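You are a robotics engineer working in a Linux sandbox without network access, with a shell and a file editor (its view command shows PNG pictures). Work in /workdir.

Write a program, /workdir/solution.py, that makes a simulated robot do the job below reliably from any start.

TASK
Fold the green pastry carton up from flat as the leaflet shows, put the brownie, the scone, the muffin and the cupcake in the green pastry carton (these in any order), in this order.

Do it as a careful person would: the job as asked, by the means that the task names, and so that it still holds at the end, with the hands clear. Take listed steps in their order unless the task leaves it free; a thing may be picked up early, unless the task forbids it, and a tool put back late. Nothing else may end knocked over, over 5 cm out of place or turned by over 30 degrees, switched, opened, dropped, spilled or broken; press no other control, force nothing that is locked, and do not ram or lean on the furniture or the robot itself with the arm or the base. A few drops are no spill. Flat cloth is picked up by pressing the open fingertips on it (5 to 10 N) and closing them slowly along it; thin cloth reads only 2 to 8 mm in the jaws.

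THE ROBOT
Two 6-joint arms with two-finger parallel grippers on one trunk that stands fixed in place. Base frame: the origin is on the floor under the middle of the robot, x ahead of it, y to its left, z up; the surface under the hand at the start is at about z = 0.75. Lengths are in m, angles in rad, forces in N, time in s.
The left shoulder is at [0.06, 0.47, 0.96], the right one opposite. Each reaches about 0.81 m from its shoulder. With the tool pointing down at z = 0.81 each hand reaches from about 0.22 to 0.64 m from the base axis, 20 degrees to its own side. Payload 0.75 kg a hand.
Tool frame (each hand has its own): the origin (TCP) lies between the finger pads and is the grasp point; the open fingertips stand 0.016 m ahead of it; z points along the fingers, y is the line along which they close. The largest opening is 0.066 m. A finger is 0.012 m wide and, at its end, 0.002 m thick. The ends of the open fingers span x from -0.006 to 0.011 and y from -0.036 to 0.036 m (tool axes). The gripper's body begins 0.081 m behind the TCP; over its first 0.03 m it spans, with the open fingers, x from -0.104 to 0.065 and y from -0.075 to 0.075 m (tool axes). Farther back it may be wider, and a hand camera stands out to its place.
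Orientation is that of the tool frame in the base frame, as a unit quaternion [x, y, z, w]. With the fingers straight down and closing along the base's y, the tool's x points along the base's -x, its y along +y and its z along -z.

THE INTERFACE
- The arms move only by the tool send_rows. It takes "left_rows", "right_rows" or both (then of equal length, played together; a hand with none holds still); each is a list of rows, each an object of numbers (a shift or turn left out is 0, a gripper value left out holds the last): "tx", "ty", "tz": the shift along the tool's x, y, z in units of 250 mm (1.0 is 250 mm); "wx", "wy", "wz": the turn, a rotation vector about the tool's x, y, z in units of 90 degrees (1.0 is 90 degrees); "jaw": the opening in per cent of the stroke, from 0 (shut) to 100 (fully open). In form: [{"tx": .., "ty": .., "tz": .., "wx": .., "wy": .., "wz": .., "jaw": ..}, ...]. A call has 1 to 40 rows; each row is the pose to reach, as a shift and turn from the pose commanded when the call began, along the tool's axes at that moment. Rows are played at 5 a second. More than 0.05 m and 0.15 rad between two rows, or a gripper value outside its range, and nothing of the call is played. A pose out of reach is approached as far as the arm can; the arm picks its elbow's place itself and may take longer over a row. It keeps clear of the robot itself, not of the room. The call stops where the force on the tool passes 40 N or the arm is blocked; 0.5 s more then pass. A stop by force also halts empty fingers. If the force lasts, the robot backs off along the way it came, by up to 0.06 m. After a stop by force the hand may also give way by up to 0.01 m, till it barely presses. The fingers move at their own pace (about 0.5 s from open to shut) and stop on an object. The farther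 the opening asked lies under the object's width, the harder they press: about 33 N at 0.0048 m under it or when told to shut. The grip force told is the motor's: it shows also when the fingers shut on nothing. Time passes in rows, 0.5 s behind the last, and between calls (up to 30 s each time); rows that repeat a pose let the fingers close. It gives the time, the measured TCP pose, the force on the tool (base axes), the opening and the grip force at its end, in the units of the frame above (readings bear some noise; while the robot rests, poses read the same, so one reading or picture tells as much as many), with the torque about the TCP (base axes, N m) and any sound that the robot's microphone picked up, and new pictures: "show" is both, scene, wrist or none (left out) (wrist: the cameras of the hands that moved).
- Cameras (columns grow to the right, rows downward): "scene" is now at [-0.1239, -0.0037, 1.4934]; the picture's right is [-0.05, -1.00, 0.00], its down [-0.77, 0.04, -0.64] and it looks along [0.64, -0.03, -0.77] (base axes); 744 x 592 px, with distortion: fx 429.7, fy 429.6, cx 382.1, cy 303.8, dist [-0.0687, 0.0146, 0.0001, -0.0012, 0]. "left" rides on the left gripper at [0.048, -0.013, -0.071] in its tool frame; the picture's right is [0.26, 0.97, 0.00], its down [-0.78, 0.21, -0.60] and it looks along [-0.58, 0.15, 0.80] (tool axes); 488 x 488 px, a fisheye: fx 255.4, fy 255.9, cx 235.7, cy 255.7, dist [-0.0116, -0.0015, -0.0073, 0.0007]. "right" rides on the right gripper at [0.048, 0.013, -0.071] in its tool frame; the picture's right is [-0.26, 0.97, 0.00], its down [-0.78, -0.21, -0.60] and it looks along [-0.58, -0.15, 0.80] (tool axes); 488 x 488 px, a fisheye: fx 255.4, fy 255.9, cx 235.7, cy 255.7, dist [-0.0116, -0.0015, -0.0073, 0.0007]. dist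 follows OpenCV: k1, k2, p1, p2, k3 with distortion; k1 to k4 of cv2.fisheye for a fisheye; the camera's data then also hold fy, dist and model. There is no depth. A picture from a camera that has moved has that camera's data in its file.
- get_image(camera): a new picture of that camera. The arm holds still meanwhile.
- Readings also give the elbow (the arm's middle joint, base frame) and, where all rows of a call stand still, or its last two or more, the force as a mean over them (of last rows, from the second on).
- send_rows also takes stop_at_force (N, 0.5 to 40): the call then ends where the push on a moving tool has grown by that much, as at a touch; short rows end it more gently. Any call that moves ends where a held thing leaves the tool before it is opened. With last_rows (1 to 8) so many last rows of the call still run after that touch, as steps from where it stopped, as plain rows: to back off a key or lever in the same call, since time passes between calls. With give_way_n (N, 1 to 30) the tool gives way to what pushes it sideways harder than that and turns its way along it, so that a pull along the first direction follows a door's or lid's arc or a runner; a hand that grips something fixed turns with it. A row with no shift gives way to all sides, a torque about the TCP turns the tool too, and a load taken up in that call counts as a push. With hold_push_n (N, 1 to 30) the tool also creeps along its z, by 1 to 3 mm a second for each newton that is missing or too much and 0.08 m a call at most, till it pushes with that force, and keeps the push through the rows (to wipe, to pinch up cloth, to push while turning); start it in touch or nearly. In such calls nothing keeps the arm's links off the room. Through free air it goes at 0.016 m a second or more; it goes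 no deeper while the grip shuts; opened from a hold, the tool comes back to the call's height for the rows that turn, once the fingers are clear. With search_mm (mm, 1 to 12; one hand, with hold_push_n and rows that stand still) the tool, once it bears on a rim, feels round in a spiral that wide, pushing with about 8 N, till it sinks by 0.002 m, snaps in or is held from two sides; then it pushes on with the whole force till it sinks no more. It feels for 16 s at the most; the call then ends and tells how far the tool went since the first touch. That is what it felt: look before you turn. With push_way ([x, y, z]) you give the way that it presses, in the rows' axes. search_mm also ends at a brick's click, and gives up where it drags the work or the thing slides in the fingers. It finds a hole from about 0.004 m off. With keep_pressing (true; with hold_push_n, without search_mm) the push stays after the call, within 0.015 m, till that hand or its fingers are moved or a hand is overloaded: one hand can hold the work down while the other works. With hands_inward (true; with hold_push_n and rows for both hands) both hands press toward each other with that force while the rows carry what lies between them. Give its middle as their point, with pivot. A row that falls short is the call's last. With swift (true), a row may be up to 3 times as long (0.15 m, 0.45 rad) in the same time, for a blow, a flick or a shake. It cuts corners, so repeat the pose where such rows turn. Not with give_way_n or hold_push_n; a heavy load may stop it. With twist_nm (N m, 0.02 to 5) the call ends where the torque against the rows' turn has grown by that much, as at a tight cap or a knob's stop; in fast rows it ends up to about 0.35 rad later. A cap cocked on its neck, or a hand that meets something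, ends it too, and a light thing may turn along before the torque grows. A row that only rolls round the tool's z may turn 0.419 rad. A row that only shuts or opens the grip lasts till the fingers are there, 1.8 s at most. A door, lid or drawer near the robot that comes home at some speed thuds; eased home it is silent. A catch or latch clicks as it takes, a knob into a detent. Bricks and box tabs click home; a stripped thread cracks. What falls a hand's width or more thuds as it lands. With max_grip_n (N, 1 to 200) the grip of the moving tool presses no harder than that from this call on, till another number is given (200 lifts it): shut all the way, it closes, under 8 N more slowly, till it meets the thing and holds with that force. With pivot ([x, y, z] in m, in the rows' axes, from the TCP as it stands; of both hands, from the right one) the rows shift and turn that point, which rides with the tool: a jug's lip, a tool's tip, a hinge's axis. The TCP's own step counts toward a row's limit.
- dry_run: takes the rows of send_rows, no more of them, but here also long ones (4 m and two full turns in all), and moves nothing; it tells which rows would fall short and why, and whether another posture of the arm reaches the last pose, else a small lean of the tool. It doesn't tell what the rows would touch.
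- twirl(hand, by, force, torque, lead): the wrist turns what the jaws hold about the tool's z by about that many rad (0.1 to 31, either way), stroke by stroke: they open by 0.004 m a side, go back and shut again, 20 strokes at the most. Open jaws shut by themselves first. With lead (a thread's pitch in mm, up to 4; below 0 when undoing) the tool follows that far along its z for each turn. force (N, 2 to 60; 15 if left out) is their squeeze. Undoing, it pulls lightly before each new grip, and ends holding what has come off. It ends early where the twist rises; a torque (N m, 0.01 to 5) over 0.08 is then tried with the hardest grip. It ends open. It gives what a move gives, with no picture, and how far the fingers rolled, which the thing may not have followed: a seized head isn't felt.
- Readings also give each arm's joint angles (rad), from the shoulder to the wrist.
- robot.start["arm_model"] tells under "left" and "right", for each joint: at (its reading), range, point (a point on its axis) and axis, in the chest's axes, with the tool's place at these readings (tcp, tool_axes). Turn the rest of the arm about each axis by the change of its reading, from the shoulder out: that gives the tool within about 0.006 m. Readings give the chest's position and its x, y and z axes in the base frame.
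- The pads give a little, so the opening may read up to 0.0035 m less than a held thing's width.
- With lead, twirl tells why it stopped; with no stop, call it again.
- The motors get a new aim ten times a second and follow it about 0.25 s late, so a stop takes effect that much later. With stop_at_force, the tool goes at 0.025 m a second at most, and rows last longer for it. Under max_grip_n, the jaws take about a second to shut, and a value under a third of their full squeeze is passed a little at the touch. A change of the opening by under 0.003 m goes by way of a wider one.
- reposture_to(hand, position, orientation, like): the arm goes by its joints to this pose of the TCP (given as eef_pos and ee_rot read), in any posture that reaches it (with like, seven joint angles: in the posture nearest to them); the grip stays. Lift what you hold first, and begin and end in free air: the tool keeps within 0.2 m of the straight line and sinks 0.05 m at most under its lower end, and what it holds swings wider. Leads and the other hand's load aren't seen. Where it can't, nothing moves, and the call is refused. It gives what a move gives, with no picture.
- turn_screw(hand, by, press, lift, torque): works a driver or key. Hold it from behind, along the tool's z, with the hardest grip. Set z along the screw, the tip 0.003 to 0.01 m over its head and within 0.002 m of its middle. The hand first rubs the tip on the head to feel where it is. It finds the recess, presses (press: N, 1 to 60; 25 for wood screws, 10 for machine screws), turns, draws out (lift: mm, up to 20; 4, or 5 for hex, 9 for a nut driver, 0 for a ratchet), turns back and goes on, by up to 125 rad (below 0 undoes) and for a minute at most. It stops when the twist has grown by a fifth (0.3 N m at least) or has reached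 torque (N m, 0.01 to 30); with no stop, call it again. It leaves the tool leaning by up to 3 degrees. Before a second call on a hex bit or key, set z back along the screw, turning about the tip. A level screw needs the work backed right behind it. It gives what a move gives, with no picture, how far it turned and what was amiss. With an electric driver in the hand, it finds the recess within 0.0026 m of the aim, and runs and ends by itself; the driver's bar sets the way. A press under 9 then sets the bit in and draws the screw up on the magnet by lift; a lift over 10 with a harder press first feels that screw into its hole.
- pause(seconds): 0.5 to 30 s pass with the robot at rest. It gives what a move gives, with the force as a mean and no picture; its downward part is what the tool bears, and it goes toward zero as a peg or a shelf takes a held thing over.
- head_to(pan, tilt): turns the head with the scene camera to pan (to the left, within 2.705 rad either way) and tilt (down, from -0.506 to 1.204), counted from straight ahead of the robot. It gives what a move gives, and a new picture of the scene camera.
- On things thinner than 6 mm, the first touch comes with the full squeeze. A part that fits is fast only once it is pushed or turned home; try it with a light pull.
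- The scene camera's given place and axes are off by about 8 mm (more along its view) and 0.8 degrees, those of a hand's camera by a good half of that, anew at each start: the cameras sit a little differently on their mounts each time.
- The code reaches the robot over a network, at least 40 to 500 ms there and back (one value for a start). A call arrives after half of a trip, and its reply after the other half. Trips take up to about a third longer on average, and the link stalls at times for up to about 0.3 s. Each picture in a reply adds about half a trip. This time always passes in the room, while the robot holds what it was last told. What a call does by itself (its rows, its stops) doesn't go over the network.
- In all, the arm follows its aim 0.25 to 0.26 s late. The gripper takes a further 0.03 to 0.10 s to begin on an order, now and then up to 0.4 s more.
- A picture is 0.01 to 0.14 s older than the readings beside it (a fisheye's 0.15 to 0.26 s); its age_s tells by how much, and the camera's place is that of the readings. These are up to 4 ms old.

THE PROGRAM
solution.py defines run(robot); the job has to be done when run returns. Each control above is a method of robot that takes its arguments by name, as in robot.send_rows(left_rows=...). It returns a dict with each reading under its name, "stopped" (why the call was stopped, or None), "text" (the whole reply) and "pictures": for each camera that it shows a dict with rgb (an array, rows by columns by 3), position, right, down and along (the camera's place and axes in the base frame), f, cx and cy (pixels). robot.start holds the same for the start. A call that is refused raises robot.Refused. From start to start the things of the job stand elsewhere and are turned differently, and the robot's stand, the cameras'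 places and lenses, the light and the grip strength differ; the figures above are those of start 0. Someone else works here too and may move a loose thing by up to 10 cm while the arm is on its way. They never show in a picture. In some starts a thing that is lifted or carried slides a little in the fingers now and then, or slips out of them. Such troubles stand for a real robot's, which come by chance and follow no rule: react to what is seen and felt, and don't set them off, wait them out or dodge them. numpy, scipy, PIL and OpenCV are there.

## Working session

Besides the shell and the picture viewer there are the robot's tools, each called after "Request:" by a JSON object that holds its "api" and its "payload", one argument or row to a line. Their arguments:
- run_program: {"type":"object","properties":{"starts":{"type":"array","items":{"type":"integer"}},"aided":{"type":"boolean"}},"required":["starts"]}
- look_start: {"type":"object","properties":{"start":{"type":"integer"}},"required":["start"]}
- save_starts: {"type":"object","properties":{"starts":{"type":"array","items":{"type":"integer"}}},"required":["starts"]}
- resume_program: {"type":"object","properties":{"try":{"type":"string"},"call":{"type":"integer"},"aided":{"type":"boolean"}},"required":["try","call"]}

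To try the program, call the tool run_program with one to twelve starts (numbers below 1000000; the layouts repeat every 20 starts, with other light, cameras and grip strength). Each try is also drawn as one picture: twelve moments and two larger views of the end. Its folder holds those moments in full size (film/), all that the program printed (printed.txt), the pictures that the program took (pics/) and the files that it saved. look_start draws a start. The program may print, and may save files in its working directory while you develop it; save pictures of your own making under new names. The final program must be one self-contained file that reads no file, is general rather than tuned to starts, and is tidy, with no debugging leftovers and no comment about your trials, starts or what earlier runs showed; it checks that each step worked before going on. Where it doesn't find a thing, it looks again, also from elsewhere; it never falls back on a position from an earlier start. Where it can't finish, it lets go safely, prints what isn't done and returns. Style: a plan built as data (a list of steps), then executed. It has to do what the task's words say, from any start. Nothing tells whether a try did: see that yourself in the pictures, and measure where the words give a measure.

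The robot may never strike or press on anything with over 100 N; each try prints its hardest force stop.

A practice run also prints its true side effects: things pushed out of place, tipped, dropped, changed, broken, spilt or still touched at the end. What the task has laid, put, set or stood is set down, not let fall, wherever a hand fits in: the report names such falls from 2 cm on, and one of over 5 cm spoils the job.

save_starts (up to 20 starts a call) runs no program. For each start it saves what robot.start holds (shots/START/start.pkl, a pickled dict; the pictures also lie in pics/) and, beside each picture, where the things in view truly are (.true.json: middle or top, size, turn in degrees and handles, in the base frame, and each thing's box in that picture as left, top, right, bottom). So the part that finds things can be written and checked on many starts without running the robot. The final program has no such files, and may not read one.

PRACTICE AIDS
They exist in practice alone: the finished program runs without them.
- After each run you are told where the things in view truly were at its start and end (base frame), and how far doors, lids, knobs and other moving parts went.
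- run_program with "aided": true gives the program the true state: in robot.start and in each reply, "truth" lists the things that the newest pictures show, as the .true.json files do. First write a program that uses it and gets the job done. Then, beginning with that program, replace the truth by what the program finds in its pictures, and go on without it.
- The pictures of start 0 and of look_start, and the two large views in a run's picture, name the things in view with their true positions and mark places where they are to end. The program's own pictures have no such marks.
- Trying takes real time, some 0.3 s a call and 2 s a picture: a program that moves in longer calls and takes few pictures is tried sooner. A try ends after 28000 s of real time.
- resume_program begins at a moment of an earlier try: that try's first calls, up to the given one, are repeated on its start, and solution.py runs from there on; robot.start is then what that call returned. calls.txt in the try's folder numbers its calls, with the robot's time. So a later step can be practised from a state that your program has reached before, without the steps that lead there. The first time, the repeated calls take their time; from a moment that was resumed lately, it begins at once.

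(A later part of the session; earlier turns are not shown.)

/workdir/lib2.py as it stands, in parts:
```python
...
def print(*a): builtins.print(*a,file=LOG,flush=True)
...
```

```bash
cd /workdir; cat src/d_vision.py src/e_room.py; cat s.sh f.sh b.sh
```

```text
# ------------------------------------------------------------ carton vision

FINGER_ZONES = [np.array([(0, 208), (165, 176), (142, 255), (88, 400), (60, 488), (0, 488)]),
                np.array([(306, 214), (328, 214), (488, 300), (488, 488), (340, 488), (330, 400), (306, 290)])]


class Cues:
    """What a picture tells about the card: how green, how tan and how bright each pixel is."""

    def __init__(self, picture, side=None):
        red, green, blue = np.moveaxis(cv2.GaussianBlur(picture["rgb"].astype(np.float32), (0, 0), 0.6), -1, 0)
        light = (red + green + blue) / 3
        self.green = (green - (red + blue) / 2) / (0.6 * light + 40)
        self.tan = (red - green) / (0.6 * light + 40)
        self.light = np.log(light + 12)
        self.all = np.dstack([self.green, self.tan, self.light])
        clear = np.ones(light.shape, np.uint8)
        if side:
            zones = [zone if side == "left" else zone * (-1, 1) + (471, 0) for zone in FINGER_ZONES]
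            cv2.fillPoly(clear, [np.where(zone == 471, 488, zone).astype(np.int32) for zone in zones], 0)
        self.clear = clear.astype(np.float32)

    def seen(self, view, pixels):
        return view.shows(pixels) & (sample(self.clear, pixels) > 0.5)


def outline_points(outline, sides, step):
    """Points along an outline's sides, the outward directions there, and the kinds of side."""
    corners = np.array(outline, float)
    points, outward, kinds = [], [], []
    for a, b, kind in zip(corners, np.roll(corners, -1, 0), sides):
        length = np.linalg.norm(b - a)
        count = int(length / step + 0.5) if length > 3.9 else 0
        for k in (np.arange(count) + 0.5) / max(count, 1):
            points.append([*a + (b - a) * k, 0])
            outward.append([(b - a)[1] / length, (a - b)[0] / length, 0])
            kinds.append(kind)
    return np.array(points), np.array(outward), np.array(kinds)


def blank_edges():
    """Points on the top face of the flat blank, along its rim and round its slots, with outward directions."""
    quarter = [(103.2, 0), (103.2, 98.5), (102, 98.6), (99, 132), (85.5, 155.5), (68, 155.5), (63.2, 151.5),
               (63.2, 143), (59, 143), (56, 188.3), (45, 188.3), (19, 188.3), (0, 188.3)]
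    points, outward, kinds = outline_points(quarter, "ccccccccc-c--", 4)
    points, outward = points[kinds == "c"], outward[kinds == "c"]
    parts = [(points * (su, sv, 1), outward * (su, sv, 1)) for su in (1, -1) for sv in (1, -1)]
    parts += [outline_points(slot, "cccc", 2)[:2] for slot in SLOTS]
    return np.concatenate([p for p, _ in parts]) + UP * CARD, np.concatenate([n for _, n in parts])


def image_normals(view, points, outward, tangent):
    """Pixels of edge points, and the unit directions across the edges in the picture."""
    pixels = view.project(points)
    along = view.project(points + tangent) - pixels
    across = np.stack([along[..., 1], -along[..., 0]], -1)
    across /= np.linalg.norm(across, axis=-1, keepdims=True) + 1e-9
    lean = ((view.project(points + outward) - pixels) * across).sum(-1)
    return pixels, across * np.where(lean < 0, -1, 1)[..., None], np.abs(lean)


def peak_offsets(scores, offsets):
    """Where each row of scores peaks, with a slight liking for the middle, and how high."""
    rows = np.arange(len(scores))
    best = np.argmax(scores * (1 - 0.3 * np.abs(offsets) / offsets.max()), 1).clip(1, len(offsets) - 2)
    a, b, c = scores[rows, best - 1], scores[rows, best], scores[rows, best + 1]
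    fine = np.clip(0.5 * (a - c) / np.minimum(a - 2 * b + c, -1e-6), -1, 1)
    return offsets[best] + fine * (offsets[1] - offsets[0]), b


def settle(residuals, state, start, spread, tolerance, rounds=3):
    """Robust Gauss-Newton steps, with a prior of the given spread about start."""
    stiffness = np.diag(1 / np.asarray(spread, float) ** 2)
    nudges = np.diag(np.asarray(spread, float) * 1e-4)
    error = residuals(state)
    slopes = np.stack([(residuals(state + nudge) - error) / nudge.sum() for nudge in nudges], 1)
    for _ in range(rounds):
        weight = 1 / (tolerance ** 2 + error ** 2) / 4
        normal = slopes.T @ (slopes * weight[:, None]) + stiffness
        state = state - np.linalg.solve(normal, slopes.T @ (weight * error) + stiffness @ (state - start))
        error = residuals(state)
    return state, error, np.sqrt(np.diag(np.linalg.inv(normal)))


def table_map(view, image, around, half, cell, height=CARD):
    """The image laid on the table about a frame's origin: rows run along u, columns along v."""
    u, v = np.meshgrid(np.arange(-half[0], half[0] + 1, cell), np.arange(-half[1], half[1] + 1, cell), indexing="ij")
    pixels = view.project(around.to_base(np.dstack([u, v, np.full(u.shape, height)])))
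    return sample(image, pixels), pixels


def find_blank(view, cues, around, reach, turns):
    """The frame in which the flat blank best covers what is green, and how well it does (up to 1)."""
    cell, half = 4, 224
    green, pixels = table_map(view, cues.green, around, (half + reach[0], half + reach[1]), cell)
    vote = (np.clip(green / 0.1 - 1.8, -1, 1) * cues.seen(view, pixels)).astype(np.float32)
    rim = np.array([(103, 98), (99, 132), (85, 155), (59, 155), (56, 188)], float)
    rim = np.concatenate([rim, rim[::-1] * (-1, 1), -rim, rim[::-1] * (1, -1)])
    best = (-1, around)
    for yaw in turns:
        shape = np.zeros((2 * half // cell + 1,) * 2, np.uint8)
        corners = (rim @ turn(UP, yaw)[:2, :2].T + half) / cell
        cv2.fillPoly(shape, [np.round(corners[:, ::-1] * 16).astype(np.int32)], 1, shift=4)
        template = 2 * shape.astype(np.float32) - cv2.dilate(shape, np.ones((9, 9), np.uint8))
        _, score, _, (column, row) = cv2.minMaxLoc(cv2.matchTemplate(vote, template, cv2.TM_CCORR))
        found = around.moved(row * cell - reach[0], column * cell - reach[1], yaw)
        best = max(best, (score / np.abs(template).sum(), found), key=lambda pair: pair[0])
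    return best[1], best[0]


def place_camera(view, cues, blank, spread=(30, 0.1), reaches=(14, 10, 6, 4, 2.5, 2)):
    """The view with its camera placed so that the blank's edges fit, and the share of them that do."""
    points, outward = blank_edges()
    points, outward = blank.to_base(points), outward @ blank.axes.T
    shift, fitted = np.zeros(6), 0.0
    for reach in reaches:
        pixels, across, _ = image_normals(view.shifted(shift), points, outward, np.cross(UP, outward))
        offsets = np.arange(-reach - 1, reach + 1.1, 0.5)
        profile = sample(cues.green, pixels[:, None] + across[:, None] * offsets[:, None])
        found, step = peak_offsets(profile[:, :-4] - profile[:, 4:], offsets[2:-2])
        edges = pixels + across * found[:, None]
        seen = cues.seen(view, edges)
        good = seen & (step > 0.08)
        if good.sum() < 60:
            return view, 0.0
        shift, error, _ = settle(
            lambda x: ((view.shifted(x).project(points[good]) - edges[good]) * across[good]).sum(1),
            shift, np.zeros(6), np.repeat(spread, 3), max(0.4, reach / 5))
        fitted = (np.abs(error) < 1).sum() / max(seen.sum(), 150)
    return view.shifted(shift), fitted


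Sighting = namedtuple("Sighting", "picture joints place axes")


def calibrate(arm, sightings, carton):
    """Fits joint offsets, camera mount and the carton's frame to camera poses measured against the carton.

    Where the carton was moved between two pictures, it is given one frame before and one after."""
    def misfit(x, split):
        errors = []
        for index, seen in enumerate(sightings):
            frame = carton.moved(*(x[12:15] if index >= split else x[15:18]))
            view = arm.view(seen.picture, seen.joints, x[:6], x[6:12])
            errors += [(frame.from_base(view.place) - seen.place) / 0.8,
                       spin_of(frame.axes.T @ view.axes @ seen.axes.T) / (0.25 * DEG)]
        return np.concatenate(errors + [x / spread])

    spread = vec(*vec(0.7, 1, 1.2, 2.5, 2.5, 2.5) * DEG, 3, 3, 3, *[0.4 * DEG] * 3, *[60, 60, 20] * 2)
    start = np.concatenate([arm.offsets, arm.mount, np.zeros(6)])
    fit = least_squares(misfit, start, args=(0,), x_scale=spread, max_nfev=12)
    if fit.cost > 8 * len(sightings) + 15:
        fits = [least_squares(misfit, start, args=(split,), x_scale=spread, max_nfev=12)
                for split in range(1, len(sightings))]
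        fit = min([fit] + [other for other in fits if other.cost < fit.cost / 2], key=lambda one: one.cost)
    arm.offsets, arm.mount = fit.x[:6], fit.x[6:12]
    return carton.moved(*fit.x[12:15]), fit


# ---------------------------------------------------------------- the table

def hull(way):
    """Points round the fingers, the gripper's body, its camera and the wrist."""
    half = (STROKE if way.gap is None else way.gap) / 2
    points = [(a * (5 + 0.3 * h), b * (half + 2 + 0.42 * h), -h) for h in (0, 12, 40, 70) for a in (1, -1) for b in (1, -1)]
    for xs, ys, zs in (((-22, 18), (-75, 75), (-97, -121)), ((62,), (-35, 35), (-71, -101)),
                       ((-107,), (-25, 25), (-95, -146)), ((-50, 50), (-50, 50), (-216,))):
        points += [(x, y, z) for x in xs for y in ys for z in zs]
    return way.place + np.array(points) @ way.axes.T


def wrist_bend(wrists, pointing):
    """Angle between forearm and tool for wrists at places about the shoulder; near zero the wrist loses a freedom."""
    span, level = np.linalg.norm(wrists, axis=1), np.linalg.norm(wrists[:, :2], axis=1)
    slope = (np.arccos(np.clip((FOREARM ** 2 + span ** 2 - UPPER_ARM ** 2) / (2 * FOREARM * span), -1, 1))
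             - np.arctan2(wrists[:, 2], level))
    return np.arccos(np.cos(slope) * (wrists[:, :2] @ pointing[:2]) / level - np.sin(slope) * pointing[2]) / DEG


@dataclass
class Room:
    """The free part of the dark work strip: its back edge (x) and the nearest things on either side (y).

    near is how much nearer to the robot the hand reads than it is."""

    back: float
    left: float
    right: float
    near: float = 0.0

    DEPTH, REACH = 270, 597

    def slack(self, frame, ways, shifts, card=(), side="left"):
        """For each shift of the frame, by how much hand and card keep clear of everything and within reach."""
        dx, dy = np.atleast_2d(shifts).T
        x, y, z = (frame.to_base(np.concatenate([hull(way) for way in ways] + list(card))) - UP * TABLE).T
        margins = [self.left - 4 - y.max() - dy]
        if z.min() < 76:
            margins += [self.back + 16 - x[z < 76].max() - dx,
                        (y + np.interp(z, (14, 20, 60, 76), (0, 15, 15, 200))).min() + dy - self.right]
        if len(card):
            margins.append(min(frame.x - 70, x[z < 8].min() + 30) + dx - (self.back - self.DEPTH))
        for way in ways:
            tip, axes = frame.to_base(way.place), frame.axes @ way.axes
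            wrist = tip - axes[:, 2] * (HAND + TIP[2]) - shoulder(side)
            wrist = np.stack([wrist[0] + dx, wrist[1] + dy, wrist[2] + 0 * dx], 1)
            margins += [self.REACH - np.linalg.norm(wrist, axis=1), (wrist_bend(wrist, axes[:, 2]) - 13) * 3]
            if way.place[2] < 100:
                nearest = np.interp(abs(axes[0, 1]), (0, 0.7), (230, 246)) + 120 * max(0, axes[0, 2])
                margins.append(tip[0] + dx - nearest - self.near)
            if way.place[2] < 20:
                margins.append(tip[0] + dx - abs(axes[0, 1]) * way.gap / 2 - 14 - (self.back - self.DEPTH))
        return np.min(margins, 0)

    def best_shift(self, frame, ways, enough, card=(), side="left"):
        """The shortest shift of the frame that gives enough slack, or else the most, and that slack."""
        shifts = np.mgrid[-160:161:4, -300:301:4].reshape(2, -1).T
        slack = self.slack(frame, ways, shifts, card, side)
        best = np.argmax(np.minimum(slack, enough) - 0.02 * np.linalg.norm(shifts, axis=1))
        return shifts[best], slack[best]

    def fit_in(self, frame, way, side="left"):
        """A way through free air, shifted as little as it needs to be clear and within reach."""
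        shift = self.best_shift(frame, [way], 12, side=side)[0]
        return way._replace(place=way.place + vec(*shift, 0) @ frame.axes)


def find_room(view, cues, blank):
    """Measures the free part of the strip about the blank, in a picture of the scene camera."""
    cell, half = 4, (280, 520)
    values, _ = table_map(view, cues.all, Frame(blank.x, blank.y), half, cell, 0)
    plain, light = np.abs(values[..., 0]) < 0.14, values[..., 2]
    row, column = half[0] // cell, half[1] // cell
    level = np.median(light[row - 10:row + 10, column - 20:column + 20])
    dark = (plain & (light < level - 0.15))[:, column - 110:column + 60].mean(1)
    drop = [dark[k - 3:k].mean() - dark[k:k + 3].mean() for k in range(row + 12, len(dark) - 3)]
    edge = row + 12 + int(np.argmax(drop))
    band = slice(max(0, edge - 48), edge - 3)
    strip = np.percentile(light[band][plain[band]], 25)
    things = cv2.morphologyEx((plain & (light > (strip + level) / 2 + 0.2))[band].astype(np.uint8), cv2.MORPH_OPEN,
                              np.ones((3, 3), np.uint8)).any(0)
    things[[0, -1]] = True
    left = column + int(np.argmax(things[column:]))
    right = column - int(np.argmax(things[column::-1]))
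    return Room(blank.x + (edge - 0.5 - row) * cell, blank.y + (left - 0.5 - column) * cell,
                blank.y + (right + 0.5 - column) * cell)

# compact summary of a run's log: s.sh 047_start2 [first line]
python3 - "$@" <<'P'
import sys,re
L=open('/workdir/runs/%s/log.txt'%sys.argv[1]).read().split('\n'); step=''; out=[]; cur=''
for l in L[int(sys.argv[2]) if len(sys.argv)>2 else 0:]:
    if l.startswith('=='):
        step=l; out.append(l); continue
    m=re.match(r'\s+at (\S+) W (\S+) L e(\S+) o(\S+) R e(\S+) o(\S+)(.*)',l)
    if m:
        c,w,le,lo,re_,ro,rest=m.groups()
        t=('W%s e%s %s'%(w,le,re_) if 'back wall' in step or 'front wall' in step else 'W%s e%s o%s'%((w,le,lo) if 'left' in step else (w,re_,ro)))
        out[-1]+=' -> %s %s%s'%(c,t.replace('-0','0'),rest if '-t' in sys.argv else ''); continue
    if l.startswith(('  HALT','  TEXT')): out[-1]+=' ['+re.sub(r'left hand: out of reach, approached as far as the arm can: |stopped in |\(left hand\): the |stops so far.*?N','',l.strip())[:70]+']'; continue
    l=re.sub(r' t\d+','',l).replace('Lever','').replace(' fNone','').replace(' p0','').replace('slack ','s')
    out.append(re.sub(r' az-?\d+','',l))
print('\n'.join(out))
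P
# usage: f.sh run from to   (fine log, compact)
awk -v a=$2 -v b=$3 '{n=$1; sub(/#/,"",n); if ($1=="TEXT") {n=$2; sub(/#/,"",n)}; if (n+0>0) cur=n+0; if (cur>=a && cur<=b) print}' /workdir/runs/$1/fine.txt | grep -v "TEXT #[0-9]* \['stops so far: [0-9]*, the hardest at [0-9]* N'\]" | sed 's/  */ /g; s/\[ /[/g; s/ \]/]/g; s/\.\([] ]\)/\1/g' | cut -c1-${4:-150}
cd /workdir/src && cat "$@" > ../solution.py && cd .. && python3 -c "import ast;ast.parse(open('solution.py').read())"
```

```bash
cd /workdir; sh s.sh 047_start0 | cut -c1-170; ls runs/047_start0 | head -30
```

```text
== find the flat carton #0 t0 real 0
  cal [ 0.  -0.3  0.6  2.3 -2.7  2.2] [-3.6 -0.9 -2.6] carton 298.0 132.0 7.8 true 287.4 125.2 7.1 room 452 446 -126 9
== raise the back wall #13 t33 real 47 -> 298,132,8 W0/0 e0/? 0/0
 #14 (77,98 gap5 a0 r40) s69 -> 302,130,10 W0/0 e17/? 0/0
 #21 (61,121 gap21 a9 r35) s20 -> 300,129,10 W12/0 e16/? 0/0
 #28 (61,121 gap21 a20 r35) s18 -> 286,129,8 W17/0 e18/? 0/0
 #35 (61,0 gap22 a17 r34 f125) s18 -> 272,127,9 W21/0 e17/? 0/1
 #43 (61,0 gap22 a21 r34 f126) s3 -> 257,124,11 W23/0 e17/? 0/0
 #51 Drag(301,124,11 ) s13 -> 304,121,12 W23/0 e17/? 0/0
 #55 (61,0 gap23 a23 r34 f128) s27 -> 290,117,13 W29/0 e17/? 0/0
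 #63 (61,0 gap25 a29 r34 f131) s18 [HALT row 3 force on the tool passed i] -> 275,112,15 W31/0 e17/? 0/0
 #73 (61,0 gap26 a31 r34 f132) s2 -> 259,105,16 W59/0 e15/? 0/1
 #82 Carry(315,89,0 1) s73 -> 298,88,-1 W59/0 e15/? 0/?
 #87 (61,0 gap40 a59 r34 f156) s10 -> 294,88,-1 W78/0 e-8/? -12/1
 #96 (61,0 gap45 a78 r34 f163) s2 -> 280,86,-1 W83/0 e-8/? -12/1
 #104 Carry(320,90,0 1) s88 -> 318,90,-0 W83/0 e-8/? -12/?
 #109 (61,0 gap45 a83 r34 f165) s26 -> 309,88,-1 W86/1 e-12/? -14/?
== raise the front wall #117 t300 real 431 -> 309,88,-1 W86/1 e-12/0 -14/0
 #118 Carry(349,96,0 1) s64 -> 347,92,-0 W86/1 e-12/0 -14/0
 #123 (-77,98 gap5 a0 r40) s31 -> 350,95,2 W86/0 e-12/17 -14/0
 #130 (-61,120 gap21 a9 r35) s19 [HALT row 2 force on the tool passed i] -> 351,95,2 W86/12 e-12/18 -14/0
 #140 (-61,0 gap21 a12 r34 f123) s23 -> 352,95,2 W86/22 e-12/18 -14/0
 #148 (-61,0 gap23 a22 r34 f127) s26 [HALT row 2 force on the tool passed i] -> 356,95,2 W86/29 e-12/18 ?/0
 #159 (-61,0 gap25 a29 r34 f131) s32 -> 364,94,-0 W86/60 e-12/16 ?/0
 #169 (-61,0 gap41 a60 r34 f158) s9 [HALT row 5 force on the tool passed i] -> 373,92,-1 W86/65 e-12/6 ?/0
 #179 Carry(337,92,0 -1) s47 -> 347,91,-0 W85/65 e-11/6 ?/0
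 #184 (-61,0 gap44 a65 r34 f162) s23 -> 357,93,1 W85/81 e-11/-3 ?/-10
 #193 (-61,0 gap45 a81 r34 f164) s11 -> 363,93,2 W85/86 e-11/-7 ?/-12
== fold in the left back ear #201 t494 real 756 -> 363,93,2 W85/86 e-11/-7 o1/0/1
 #202 Carry(319,93,0 1) s9 -> 322,95,-0 W86/86 e-11/-7 o1/0/1
 #207 EarSweep s28 -> 325,93,1 W70/85 e76/-7 o0/0/1
== fold in the left front ear #213 t526 real 815
 #213 Carry(357,93,0 -1) s7 -> 357,95,0 W71/86 e76/-7 o0/0/1
 #218 EarSweep s28 -> 356,90,1 W71/74 e76/78 o1/0/1
== fold in the right back ear #224 t557 real 869 -> 356,90,1 W71/74 e-10/-12 o0/0/0
 #225 Carry(320,94,0 1) s6 -> 321,94,-1 W87/75 e-10/-12 o0/0/0
 #230 EarSweep s31 -> 324,98,-1 W69/75 e75/-12 o1/0/0
== fold in the right front ear #236 t594 real 930
 #236 Carry(360,98,0 -1) s2 -> 361,100,-0 W69/86 e75/-12 o0/0/0
 #241 EarSweep s32 -> 358,105,-9 W70/76 e75/80 o0/0/0
== crease the right inner wall #247 t629 real 989
 #247 Carry(338,145,0 -1) s37 -> 339,143,0 W70/86 e75/80 o0/0/0
 #252 (0,-148 gap21 a-0 r36) s29 -> 339,144,-0 W71/86 e75/80 o0/1/1
 #257 (0,-148 gap21 a3 r36) s30 [HALT row 3 held thing left the tool;] -> 340,147,0 W74/86 e75/80 o0/1/0
 #264 (0,-148 gap21 a1 r36) s30 -> 342,151,1 W78/86 e75/80 o0/1/1
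 #269 (0,-148 gap21 a2 r36) s33 -> 345,161,0 W80/86 e72/80 o0/2/19
 #276 (0,-148 gap22 a21 r28 f152) s40 -> 346,166,1 W79/86 e70/80 o0/3/20
 #282 (0,-148 gap22 a22 r28 f152) s44 -> 350,181,0 W79/86 e68/80 o0/3/25
 #289 (0,-148 gap24 a27 r28 f152) s47 [HALT row 3 held thing left the tool;] -> 352,210,1 W79/86 e62/80 o0/1/40
 #299 (0,-148 gap29 a41 r17 f152) s67 [HALT row 6 held thing left the tool;] -> 359,219,-2 W79/86 e71/80 o0/4/74
== raise the right end wall #309 t791 real 1205
 #309 (0,-101 gap7 a0 r36) s50 -> 360,223,-2 W78/85 e73/80 o15/4/74
 #317 (0,-101 gap15 a15 r34 f103) s50 -> 359,227,-2 W77/82 e75/80 o27/4/74
 #325 (0,-101 gap19 a27 r34 f104) s50 -> 359,234,-2 W77/82 e75/80 o28/4/74
 #331 (0,-101 gap19 a28 r34 f104) s50 -> 359,235,-2 W77/80 e75/80 o28/3/74
 #337 (0,-101 gap19 a28 r34 f104) s49 -> 360,240,-2 W77/80 e75/80 o27/4/74
 #343 (0,-101 gap19 a27 r34 f104) s50 -> 359,243,-2 W70/70 e76/80 o56/3/59
== stand the back wall upright #352 t900 real 1365
 #352 Carry(323,223,0 1) s2 -> 326,222,-1 W86/70 e74/76 85/80
== stand the front wall upright #357 t914 real 1384
 #357 (-61,0 gap22 a70 r6 f91) s9 -> 328,221,-1 W86/86 e74/76 85/84
== roll the right end over and lock it #364 t933 real 1405
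 #364 RollOver s70 -> 340,185,9 W85/85 e82/82 o41/12/73
 #378 RollOver s65 [HALT row 10 force on the tool passed] -> 338,203,9 W86/86 e85/85 o55/13/74
FAILED Unfinished('the flap does not stay up')
end #386 real 1477

calls.txt
film
film.png
fine.txt
log.txt
look_0014.pkl
look_0021.pkl
look_0028.pkl
look_0035.pkl
look_0043.pkl
look_0051.pkl
look_0055.pkl
look_0063.pkl
look_0073.pkl
look_0082.pkl
look_0087.pkl
look_0096.pkl
look_0104.pkl
look_0109.pkl
look_0117.pkl
look_0118.pkl
look_0123.pkl
look_0130.pkl
look_0140.pkl
look_0148.pkl
look_0159.pkl
look_0169.pkl
look_0179.pkl
look_0184.pkl
look_0193.pkl
```

```bash
cd /workdir; cat sim.py; cat fake.py | head -60; python3 -c "import mujoco; print(mujoco.__version__)"
```

```text
"""my own rough stand-in for the robot's left arm and the carton (design aid only)"""
import mujoco, numpy as np, math, cv2, copy
from scipy.spatial.transform import Rotation as Rot
from scipy.spatial import ConvexHull
exec(open('/workdir/kin.py').read())
KPS=[55,240,227,10.4,40,11.]; FR=[0.3,2.2,1.7,0.03,0.08,0.04]
def f(*a): return ' '.join('%.6g'%x for x in np.ravel(a))
MESH={}
def prism(name,pts,t=0.75):
    MESH[name]=np.array([(x,y,z) for x,y in pts for z in (-t,t)])*1e-3
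    return f'<geom type="mesh" mesh="{name}" class="card"/>'
def rect(name,x0,x1,y0,y1,t=0.75):
    return f'<geom type="box" size="{f(np.array([abs(x1-x0)/2,abs(y1-y0)/2,t])*1e-3)}" pos="{f(np.array([(x0+x1)/2,(y0+y1)/2,0])*1e-3)}" class="card"/>'
def build(P):
    def hinge(n,ax,k): return f'<joint name="{n}" axis="{f(ax)}" stiffness="{k*1e-3/D}" damping="{k*1e-3/D*0.02}" armature="2e-6" frictionloss="{k*1e-3*P["hf"]}" range="-60 {P["lim"]}"/>'
    c=rect('f',-60.2,60.2,-94.1,94.1)
    for sv in (1,-1):
        for a,b in ((-60.2,-45.2),(-19.5,19.5),(45.2,60.2)): c+=rect('f',a,b,sv*94.1,sv*98.2)
        c+=rect('f',-60.2,60.2,sv*98.2,sv*100)
    for su,nm in ((1,'back'),(-1,'front')):
        c+=f'<body name="{nm} wall" pos="{su*0.061} 0 0">'+hinge(nm+' wall',(0,-su,0),P['kw'])+rect('w',su*0.8,su*42.2,-97.7,97.7)
        for sv,e in ((1,'left'),(-1,'right')):
            pts=[(su*h,sv*l) for l,h in [(0.8,2.2),(53,2.2),(57,7),(57,24.5),(33.5,38),(0.8,41)]]
            c+=f'<body name="{e} {nm} ear" pos="0 {sv*0.0985} 0">'+hinge(f'{e} {nm} ear',(sv,0,0),P['ke'])+prism(e+nm,pts)+'</body>'
        c+='</body>'
    for sv,e in ((1,'left'),(-1,'right')):
        c+=f'<body name="{e} outer wall" pos="0 {sv*0.1008} 0">'+hinge(e+' outer wall',(sv,0,0),P['ko'])+rect('o',-61.7,61.7,sv*0.5,sv*42.2)
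        c+=f'<body name="{e} wall top" pos="0 {sv*0.0422} 0">'+hinge(e+' wall top',(sv,0,0),P['kt'])+rect('t',-59,59,0,sv*4.6)
        c+=f'<body name="{e} inner wall" pos="0 {sv*0.0046} 0">'+hinge(e+' inner wall',(sv,0,0),P['ki'])+rect('i',-56,56,0,sv*40.7)+rect('a',22,42,sv*40.7,sv*42.9)+rect('b',-22,-42,sv*40.7,sv*42.9)+'</body></body></body>'
    fing=''
    for s in (1,-1):
        v=[]
        for h in (0,72):
            for x in (-1,1):
                v+=[(-4+x*(5+0.31*h),s*h*0.105,16-h),(-4+x*(5+0.2*h),s*(2+h*0.42),16-h)]
        MESH[f'fin{s}']=np.array(v)*1e-3
        fing+=f'<body name="fin{s}" gravcomp="1"><inertial pos="0 0 -0.03" mass="0.06" diaginertia="3e-5 3e-5 1e-5"/><joint name="fin{s}" type="slide" axis="0 {s} 0" range="0 0.033" damping="60" armature="0.3"/><geom type="mesh" mesh="fin{s}" class="hand" priority="1" friction="{P["mu"]} 0.003 0.0001" solref="{P["soft"]} 1"/></body>'
    q0=Rot.from_matrix(R0).as_quat()
    J=lambda i,ax: f'<joint name="q{i}" axis="{ax}" damping="{KPS[i]*0.12}" frictionloss="{FR[i]}" armature="{KPS[i]*0.001}" solimpfriction="0.999 0.9999 0.001" solreffriction="0.004 1"/>'
    I=lambda m,p: f'<inertial pos="{p}" mass="{m}" diaginertia="{m*0.003} {m*0.003} {m*0.003}"/>'
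    xml=f'''<mujoco><option timestep="0.001" integrator="implicitfast" cone="elliptic" impratio="10" noslip_iterations="3"/><compiler angle="degree"/>
<default><geom solref="0.002 1" solimp="0.99 0.999 0.001"/><default class="card"><geom density="270" friction="{P['mc']} 0.001 0.0001" contype="1" conaffinity="1"/></default><default class="hand"><geom contype="0" conaffinity="1" mass="0.001"/></default></default>
<asset>{''.join(f'<mesh name="{n}" vertex="{f(v)}"/>' for n,v in MESH.items())}</asset>
<worldbody><geom name="table" type="plane" size="2 2 1" pos="0 0 0.75" friction="{P['mt']} 0.001 0.0001"/>
<body name="carton" pos="0.36 0.14 0.75075"><freejoint/>{c}</body>
<body pos="0.06 0.47 0.96" gravcomp="1">{J(0,"0 0 1")}{I(0.5,"0 0 0")}<body gravcomp="1">{J(1,"0 1 0")}{I(0.8,"0 0 0.2")}<body pos="0.06 0 0.3" euler="0 -90 0" gravcomp="1">{J(2,"0 1 0")}{I(0.4,"0.1 0 0")}
<body pos="0.3 0 0" gravcomp="1">{J(3,"1 0 0")}{I(0.3,"-0.05 0 0")}<body gravcomp="1">{J(4,"0 1 0")}{I(0.1,"0.04 0 0")}<body gravcomp="1">{J(5,"1 0 0")}{I(0.3,"0.08 0 0")}
<body name="tool" pos="0.2 0 0" quat="{f(q0[3],*q0[:3])}" gravcomp="1"><geom type="box" size="0.025 0.075 0.012" pos="0 0 -0.093" class="hand"/><geom type="box" size="0.016 0.018 0.015" pos="0.049 -0.013 -0.07" class="hand"/><geom type="box" size="0.025 0.022 0.025" pos="-0.079 0 -0.104" class="hand"/>{fing}</body>
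</body></body></body></body></body></body></worldbody>
<contact>{''.join(f'<exclude body1="{e} outer wall" body2="{e} inner wall"/>' for e in ('left','right') if P['ghost'])}</contact>
<equality><joint joint1="fin1" joint2="fin-1" solref="0.002 1" solimp="0.999 0.9999 0.001"/></equality>
<actuator>{''.join(f'<position joint="q{i}" kp="{KPS[i]}"/>' for i in range(6))}<position joint="fin1" kp="27000" forcerange="-42 42"/></actuator></mujoco>'''
    return mujoco.MjModel.from_xml_string(xml)
PAR=dict(kw=4.5,ke=0.9,ko=2.8,kt=2.7,ki=1.0,hf=1.5,lim=178,mu=0.62,mc=0.3,mt=0.3,soft=0.004,ghost=0)
HINGES=['back wall','front wall']+[f'{e} {n}' for e in ('left','right') for n in ('back ear','front ear','outer wall','wall top','inner wall')]
class Fake:
    class Refused(Exception): pass
    def __init__(s,sets={},pose=(0.36,0.14,0),dq=None,**P):
        s.m=build({**PAR,**P}); s.d=mujoco.MjData(s.m); m,d=s.m,s.d; s.dq=np.zeros(6) if dq is None else np.array(dq)
        s.hq=np.array([m.joint(n).qposadr[0] for n in HINGES]); s.aq=np.array([m.joint(f'q{i}').qposadr[0] for i in range(6)]); s.fq=[m.joint(f'fin{k}').qposadr[0] for k in (1,-1)]
        d.qpos[:2]=pose[:2]; d.qpos[3:7]=[math.cos(pose[2]*D/2),0,0,math.sin(pose[2]*D/2)]
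        for n,a in sets.items(): d.qpos[m.joint(n).qposadr[0]]=a*D; m.qpos_spring[m.joint(n).qposadr[0]]=a*D
        s.cap=m.qpos_spring[s.hq].copy()
        s.cmd=(np.array([0.36,0.14,0.88]),Rz(-90*D)@DOWN); s.qc=ik('left',*s.cmd); d.qpos[s.aq]=s.qc+s.dq; d.ctrl[:6]=s.qc+s.dq; d.qpos[s.fq]=0.033; s.jaw=0.033; d.ctrl[6]=0.033; s.gmax=21.; s.frames=[]; s.film=0
        s.advance(s.qc,0.3); s.start=s.read()
    def advance(s,q,T):
        m,d=s.m,s.d; n=max(1,int(round(T/0.01))); q0=s.qc
        for k in range(1,n+1):
            d.ctrl[:6]=q0+(q-q0)*k/n+s.dq; d.ctrl[6]+=np.clip(s.jaw-d.ctrl[6],-0.00066,0.00066); m.actuator_forcerange[6]=[-2*s.gmax,42]
            mujoco.mj_step(m,d,10); th=d.qpos[s.hq]; r=m.qpos_spring[s.hq]
            s.cap=np.maximum(s.cap,0.6*(th-12*D)); m.qpos_spring[s.hq]=np.clip(th,s.cap*0.79,s.cap)
        s.qc=q
    def force(s):
        F=np.zeros(3); c6=np.zeros(6); t=s.m.body('tool').id
        for i,c in enumerate(s.d.contact):
            b=s.m.geom_bodyid[c.geom]
            if (b>=t).any():
                mujoco.mj_contactForce(s.m,s.d,i,c6); F+=c.frame.reshape(3,3).T@c6[:3]*(1 if b[1]>=t else -1)
        return F
    def contacts(s):
        out={}; c6=np.zeros(6); nm=lambda b: s.m.body(b).name.replace('left ','l').replace('right ','r').replace(' wall','').replace(' ','')
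        for i,c in enumerate(s.d.contact):
            mujoco.mj_contactForce(s.m,s.d,i,c6); k='|'.join(sorted(nm(b) for b in s.m.geom_bodyid[c.geom])); out[k]=out.get(k,0)+c6[0]
        return ' '.join(f'{k}={v:.1f}' for k,v in out.items() if v>0.3 and 'world' not in k.replace('fin1|world','').replace('fin-1|world',''))
    def read(s,stopped=None):
        d,m=s.d,s.m; q=d.qpos[s.aq]-s.dq; p,R=fk('left',q); b=d.body('carton'); M=b.xmat.reshape(3,3)
        T=[dict(name='green pastry carton',centre=list(b.xpos),yaw=math.atan2(M[1,0],M[0,0])/D-90,tilt=round(math.acos(min(1,M[2,2]))/D))]
        T+=[dict(name='green pastry carton '+n,now=d.qpos[a]/D,pivot=list(d.body(n).xpos)) for n,a in zip(HINGES,s.hq)]
        return {'time_s':d.time,'left_eef_pos':list(p),'left_ee_rot':list(Rot.from_matrix(R).as_quat()),'left_contact_force':list(s.force()),'left_moment':[0,0,0],'left_width':round(float(d.qpos[s.fq].sum()),4),'left_gripper_force':max(0,-d.actuator_force[6]/2),
          'left_joint angles':[-q[0],q[1],0,q[2],-q[3],q[4],-q[5]],'right_eef_pos':[0.33,-0.35,1.05],'right_ee_rot':[0,1,0,0],'right_joint angles':[0,0,0,1.5,0,1.5,0],'truth':T,'stopped':stopped,'text':'time_s','pictures':{}}
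    def send_rows(s,left_rows=None,right_rows=None,show=None,max_grip_n=None,**kw):
        if max_grip_n: s.gmax=min(21.,max_grip_n)
        p0,Q0=s.cmd; stop=None
        for r in left_rows or []:
            p=p0+Q0@np.array([r['tx'],r['ty'],r['tz']])*0.25; R=Q0@rotv(np.array([r['wx'],r['wy'],r['wz']])*math.pi/2); s.cmd=(p,R)
            if 'jaw' in r: s.jaw=r['jaw']/100*0.033-(0.002 if r['jaw']==0 else 0)
            s.advance(ik('left',p,R),0.2)
            if s.film: s.snap()
            if np.linalg.norm(s.force())>40: stop='force'; s.qc=s.d.qpos[s.aq]-s.dq; s.cmd=fk('left',s.qc); break
        s.advance(s.qc,0.5); return s.read(stop)
    def shapes(s):
        m,d=s.m,s.d; out=[]
        for i in range(1,m.ngeom):
            if m.geom_type[i]==7: k=m.geom_dataid[i]; v=m.mesh_vert[m.mesh_vertadr[k]:][:m.mesh_vertnum[k]]
            else: v=np.array([(x,y,z) for x in (-1,1) for y in (-1,1) for z in (-1,1)])*m.geom_size[i]
            out.append((m.body(m.geom_bodyid[i]).name,v@d.geom_xmat[i].reshape(3,3).T+d.geom_xpos[i]))
        return out
    def snap(s,tag=''): s.frames.append((tag,s.shapes()))
def sheet(frames,centre,views='side',cols=6,px=2.0,size=(130,110),out='/workdir/v/a.png'):
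    """outline drawings: side = along u, end = along v, top"""
    tiles=[]; AX={'side':((0,-1,0),(0,0,-1)),'end':((1,0,0),(0,0,-1)),'top':((0,-1,0),(-1,0,0))}
    for view in views.split(','):
        A=np.array(AX[view],float); W,H=int(size[0]*px),int(size[1]*px)
        for tag,sh in frames:
            im=np.full((H,W,3),255,np.uint8)
            for n,v in sh:
                if view=='top' and n=='tool': continue
                if view=='top' and 'fin' in n: v=v[np.argsort(v[:,2])[:4]]
                col=(0,0,220) if 'fin' in n or n=='tool' else (200,80,0) if 'ear' in n else (190,190,190) if n in('back wall','front wall') and view!='end' else (0,130,0)
                uv=(v-centre)@A.T*1e3*px+[W/2,H/2 if view=='top' else H-16]
                cv2.polylines(im,[cv2.convexHull((uv*16).astype(np.int32))],True,col,1,cv2.LINE_AA,4)
            cv2.putText(im,tag,(3,12),0,0.4,(0,0,0),1,cv2.LINE_AA); im[:,-1]=im[-1]=120; tiles.append(im)
    while len(tiles)%cols: tiles.append(tiles[0]*0+255)
    cv2.imwrite(out,np.vstack([np.hstack(tiles[i:i+cols]) for i in range(0,len(tiles),cols)]))
# kinematic stand-in for the robot: checks that the program runs and that rows are legal
import sys; src=open('/workdir/solution.py').read()
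import os; os.makedirs('/tmp/fake',exist_ok=True); os.chdir('/tmp/fake'); exec(src)
out=pickle.load(open('/workdir/runs/044_start0/cal.pkl','rb'))
class Fake:
    class Refused(Exception): pass
    def __init__(s): s.start=dict(out[1][1]); s.r=dict(s.start); s.cmd={}; s.t=0
    def put(s,side,p,R):
        q=solve(side,p,R)
        if q is None: print('UNREACHABLE',p); return
        m=-SIDE[side]; s.r[side+'_joint angles']=[m*q[0],q[1],0,q[2],m*q[3],q[4],m*q[5]]; s.r[side+'_eef_pos']=p/1e3; s.r[side+'_ee_rot']=Rotation.from_matrix(R).as_quat(); s.cmd[side]=(p,R)
    def reply(s,dt): s.t+=dt+0.8; s.r=dict(s.r,time_s=s.t,text='',stopped=None); return s.r
    def reposture_to(s,hand,position,orientation,like): s.put(hand,np.array(position)*1e3,Rotation.from_quat(orientation).as_matrix()); return s.reply(2)
    def send_rows(s,**k):
        for side in SIDE:
            if not k.get(side+"_rows"): continue
            rows=k[side+"_rows"]
            if not rows: continue
            p0,R0=s.cmd[side]; last=(p0,R0); f=3 if k.get('swift') else 1; assert len(rows)<=40
            for r in rows:
                p=p0+R0@vec(r['tx'],r['ty'],r['tz'])*250; R=R0@spin(vec(r['wx'],r['wy'],r['wz'])*math.pi/2)
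                assert np.linalg.norm(p-last[0])<=50*f and np.linalg.norm(spin_of(last[1].T@R))<=0.15*f
                s.put(side,p,R); last=(p,R)
                if 'jaw' in r: s.r[side+'_width']=min(0.066,r['jaw']*0.00066+0.004)
        return s.reply(0.2*len(rows))
3.10.0
```

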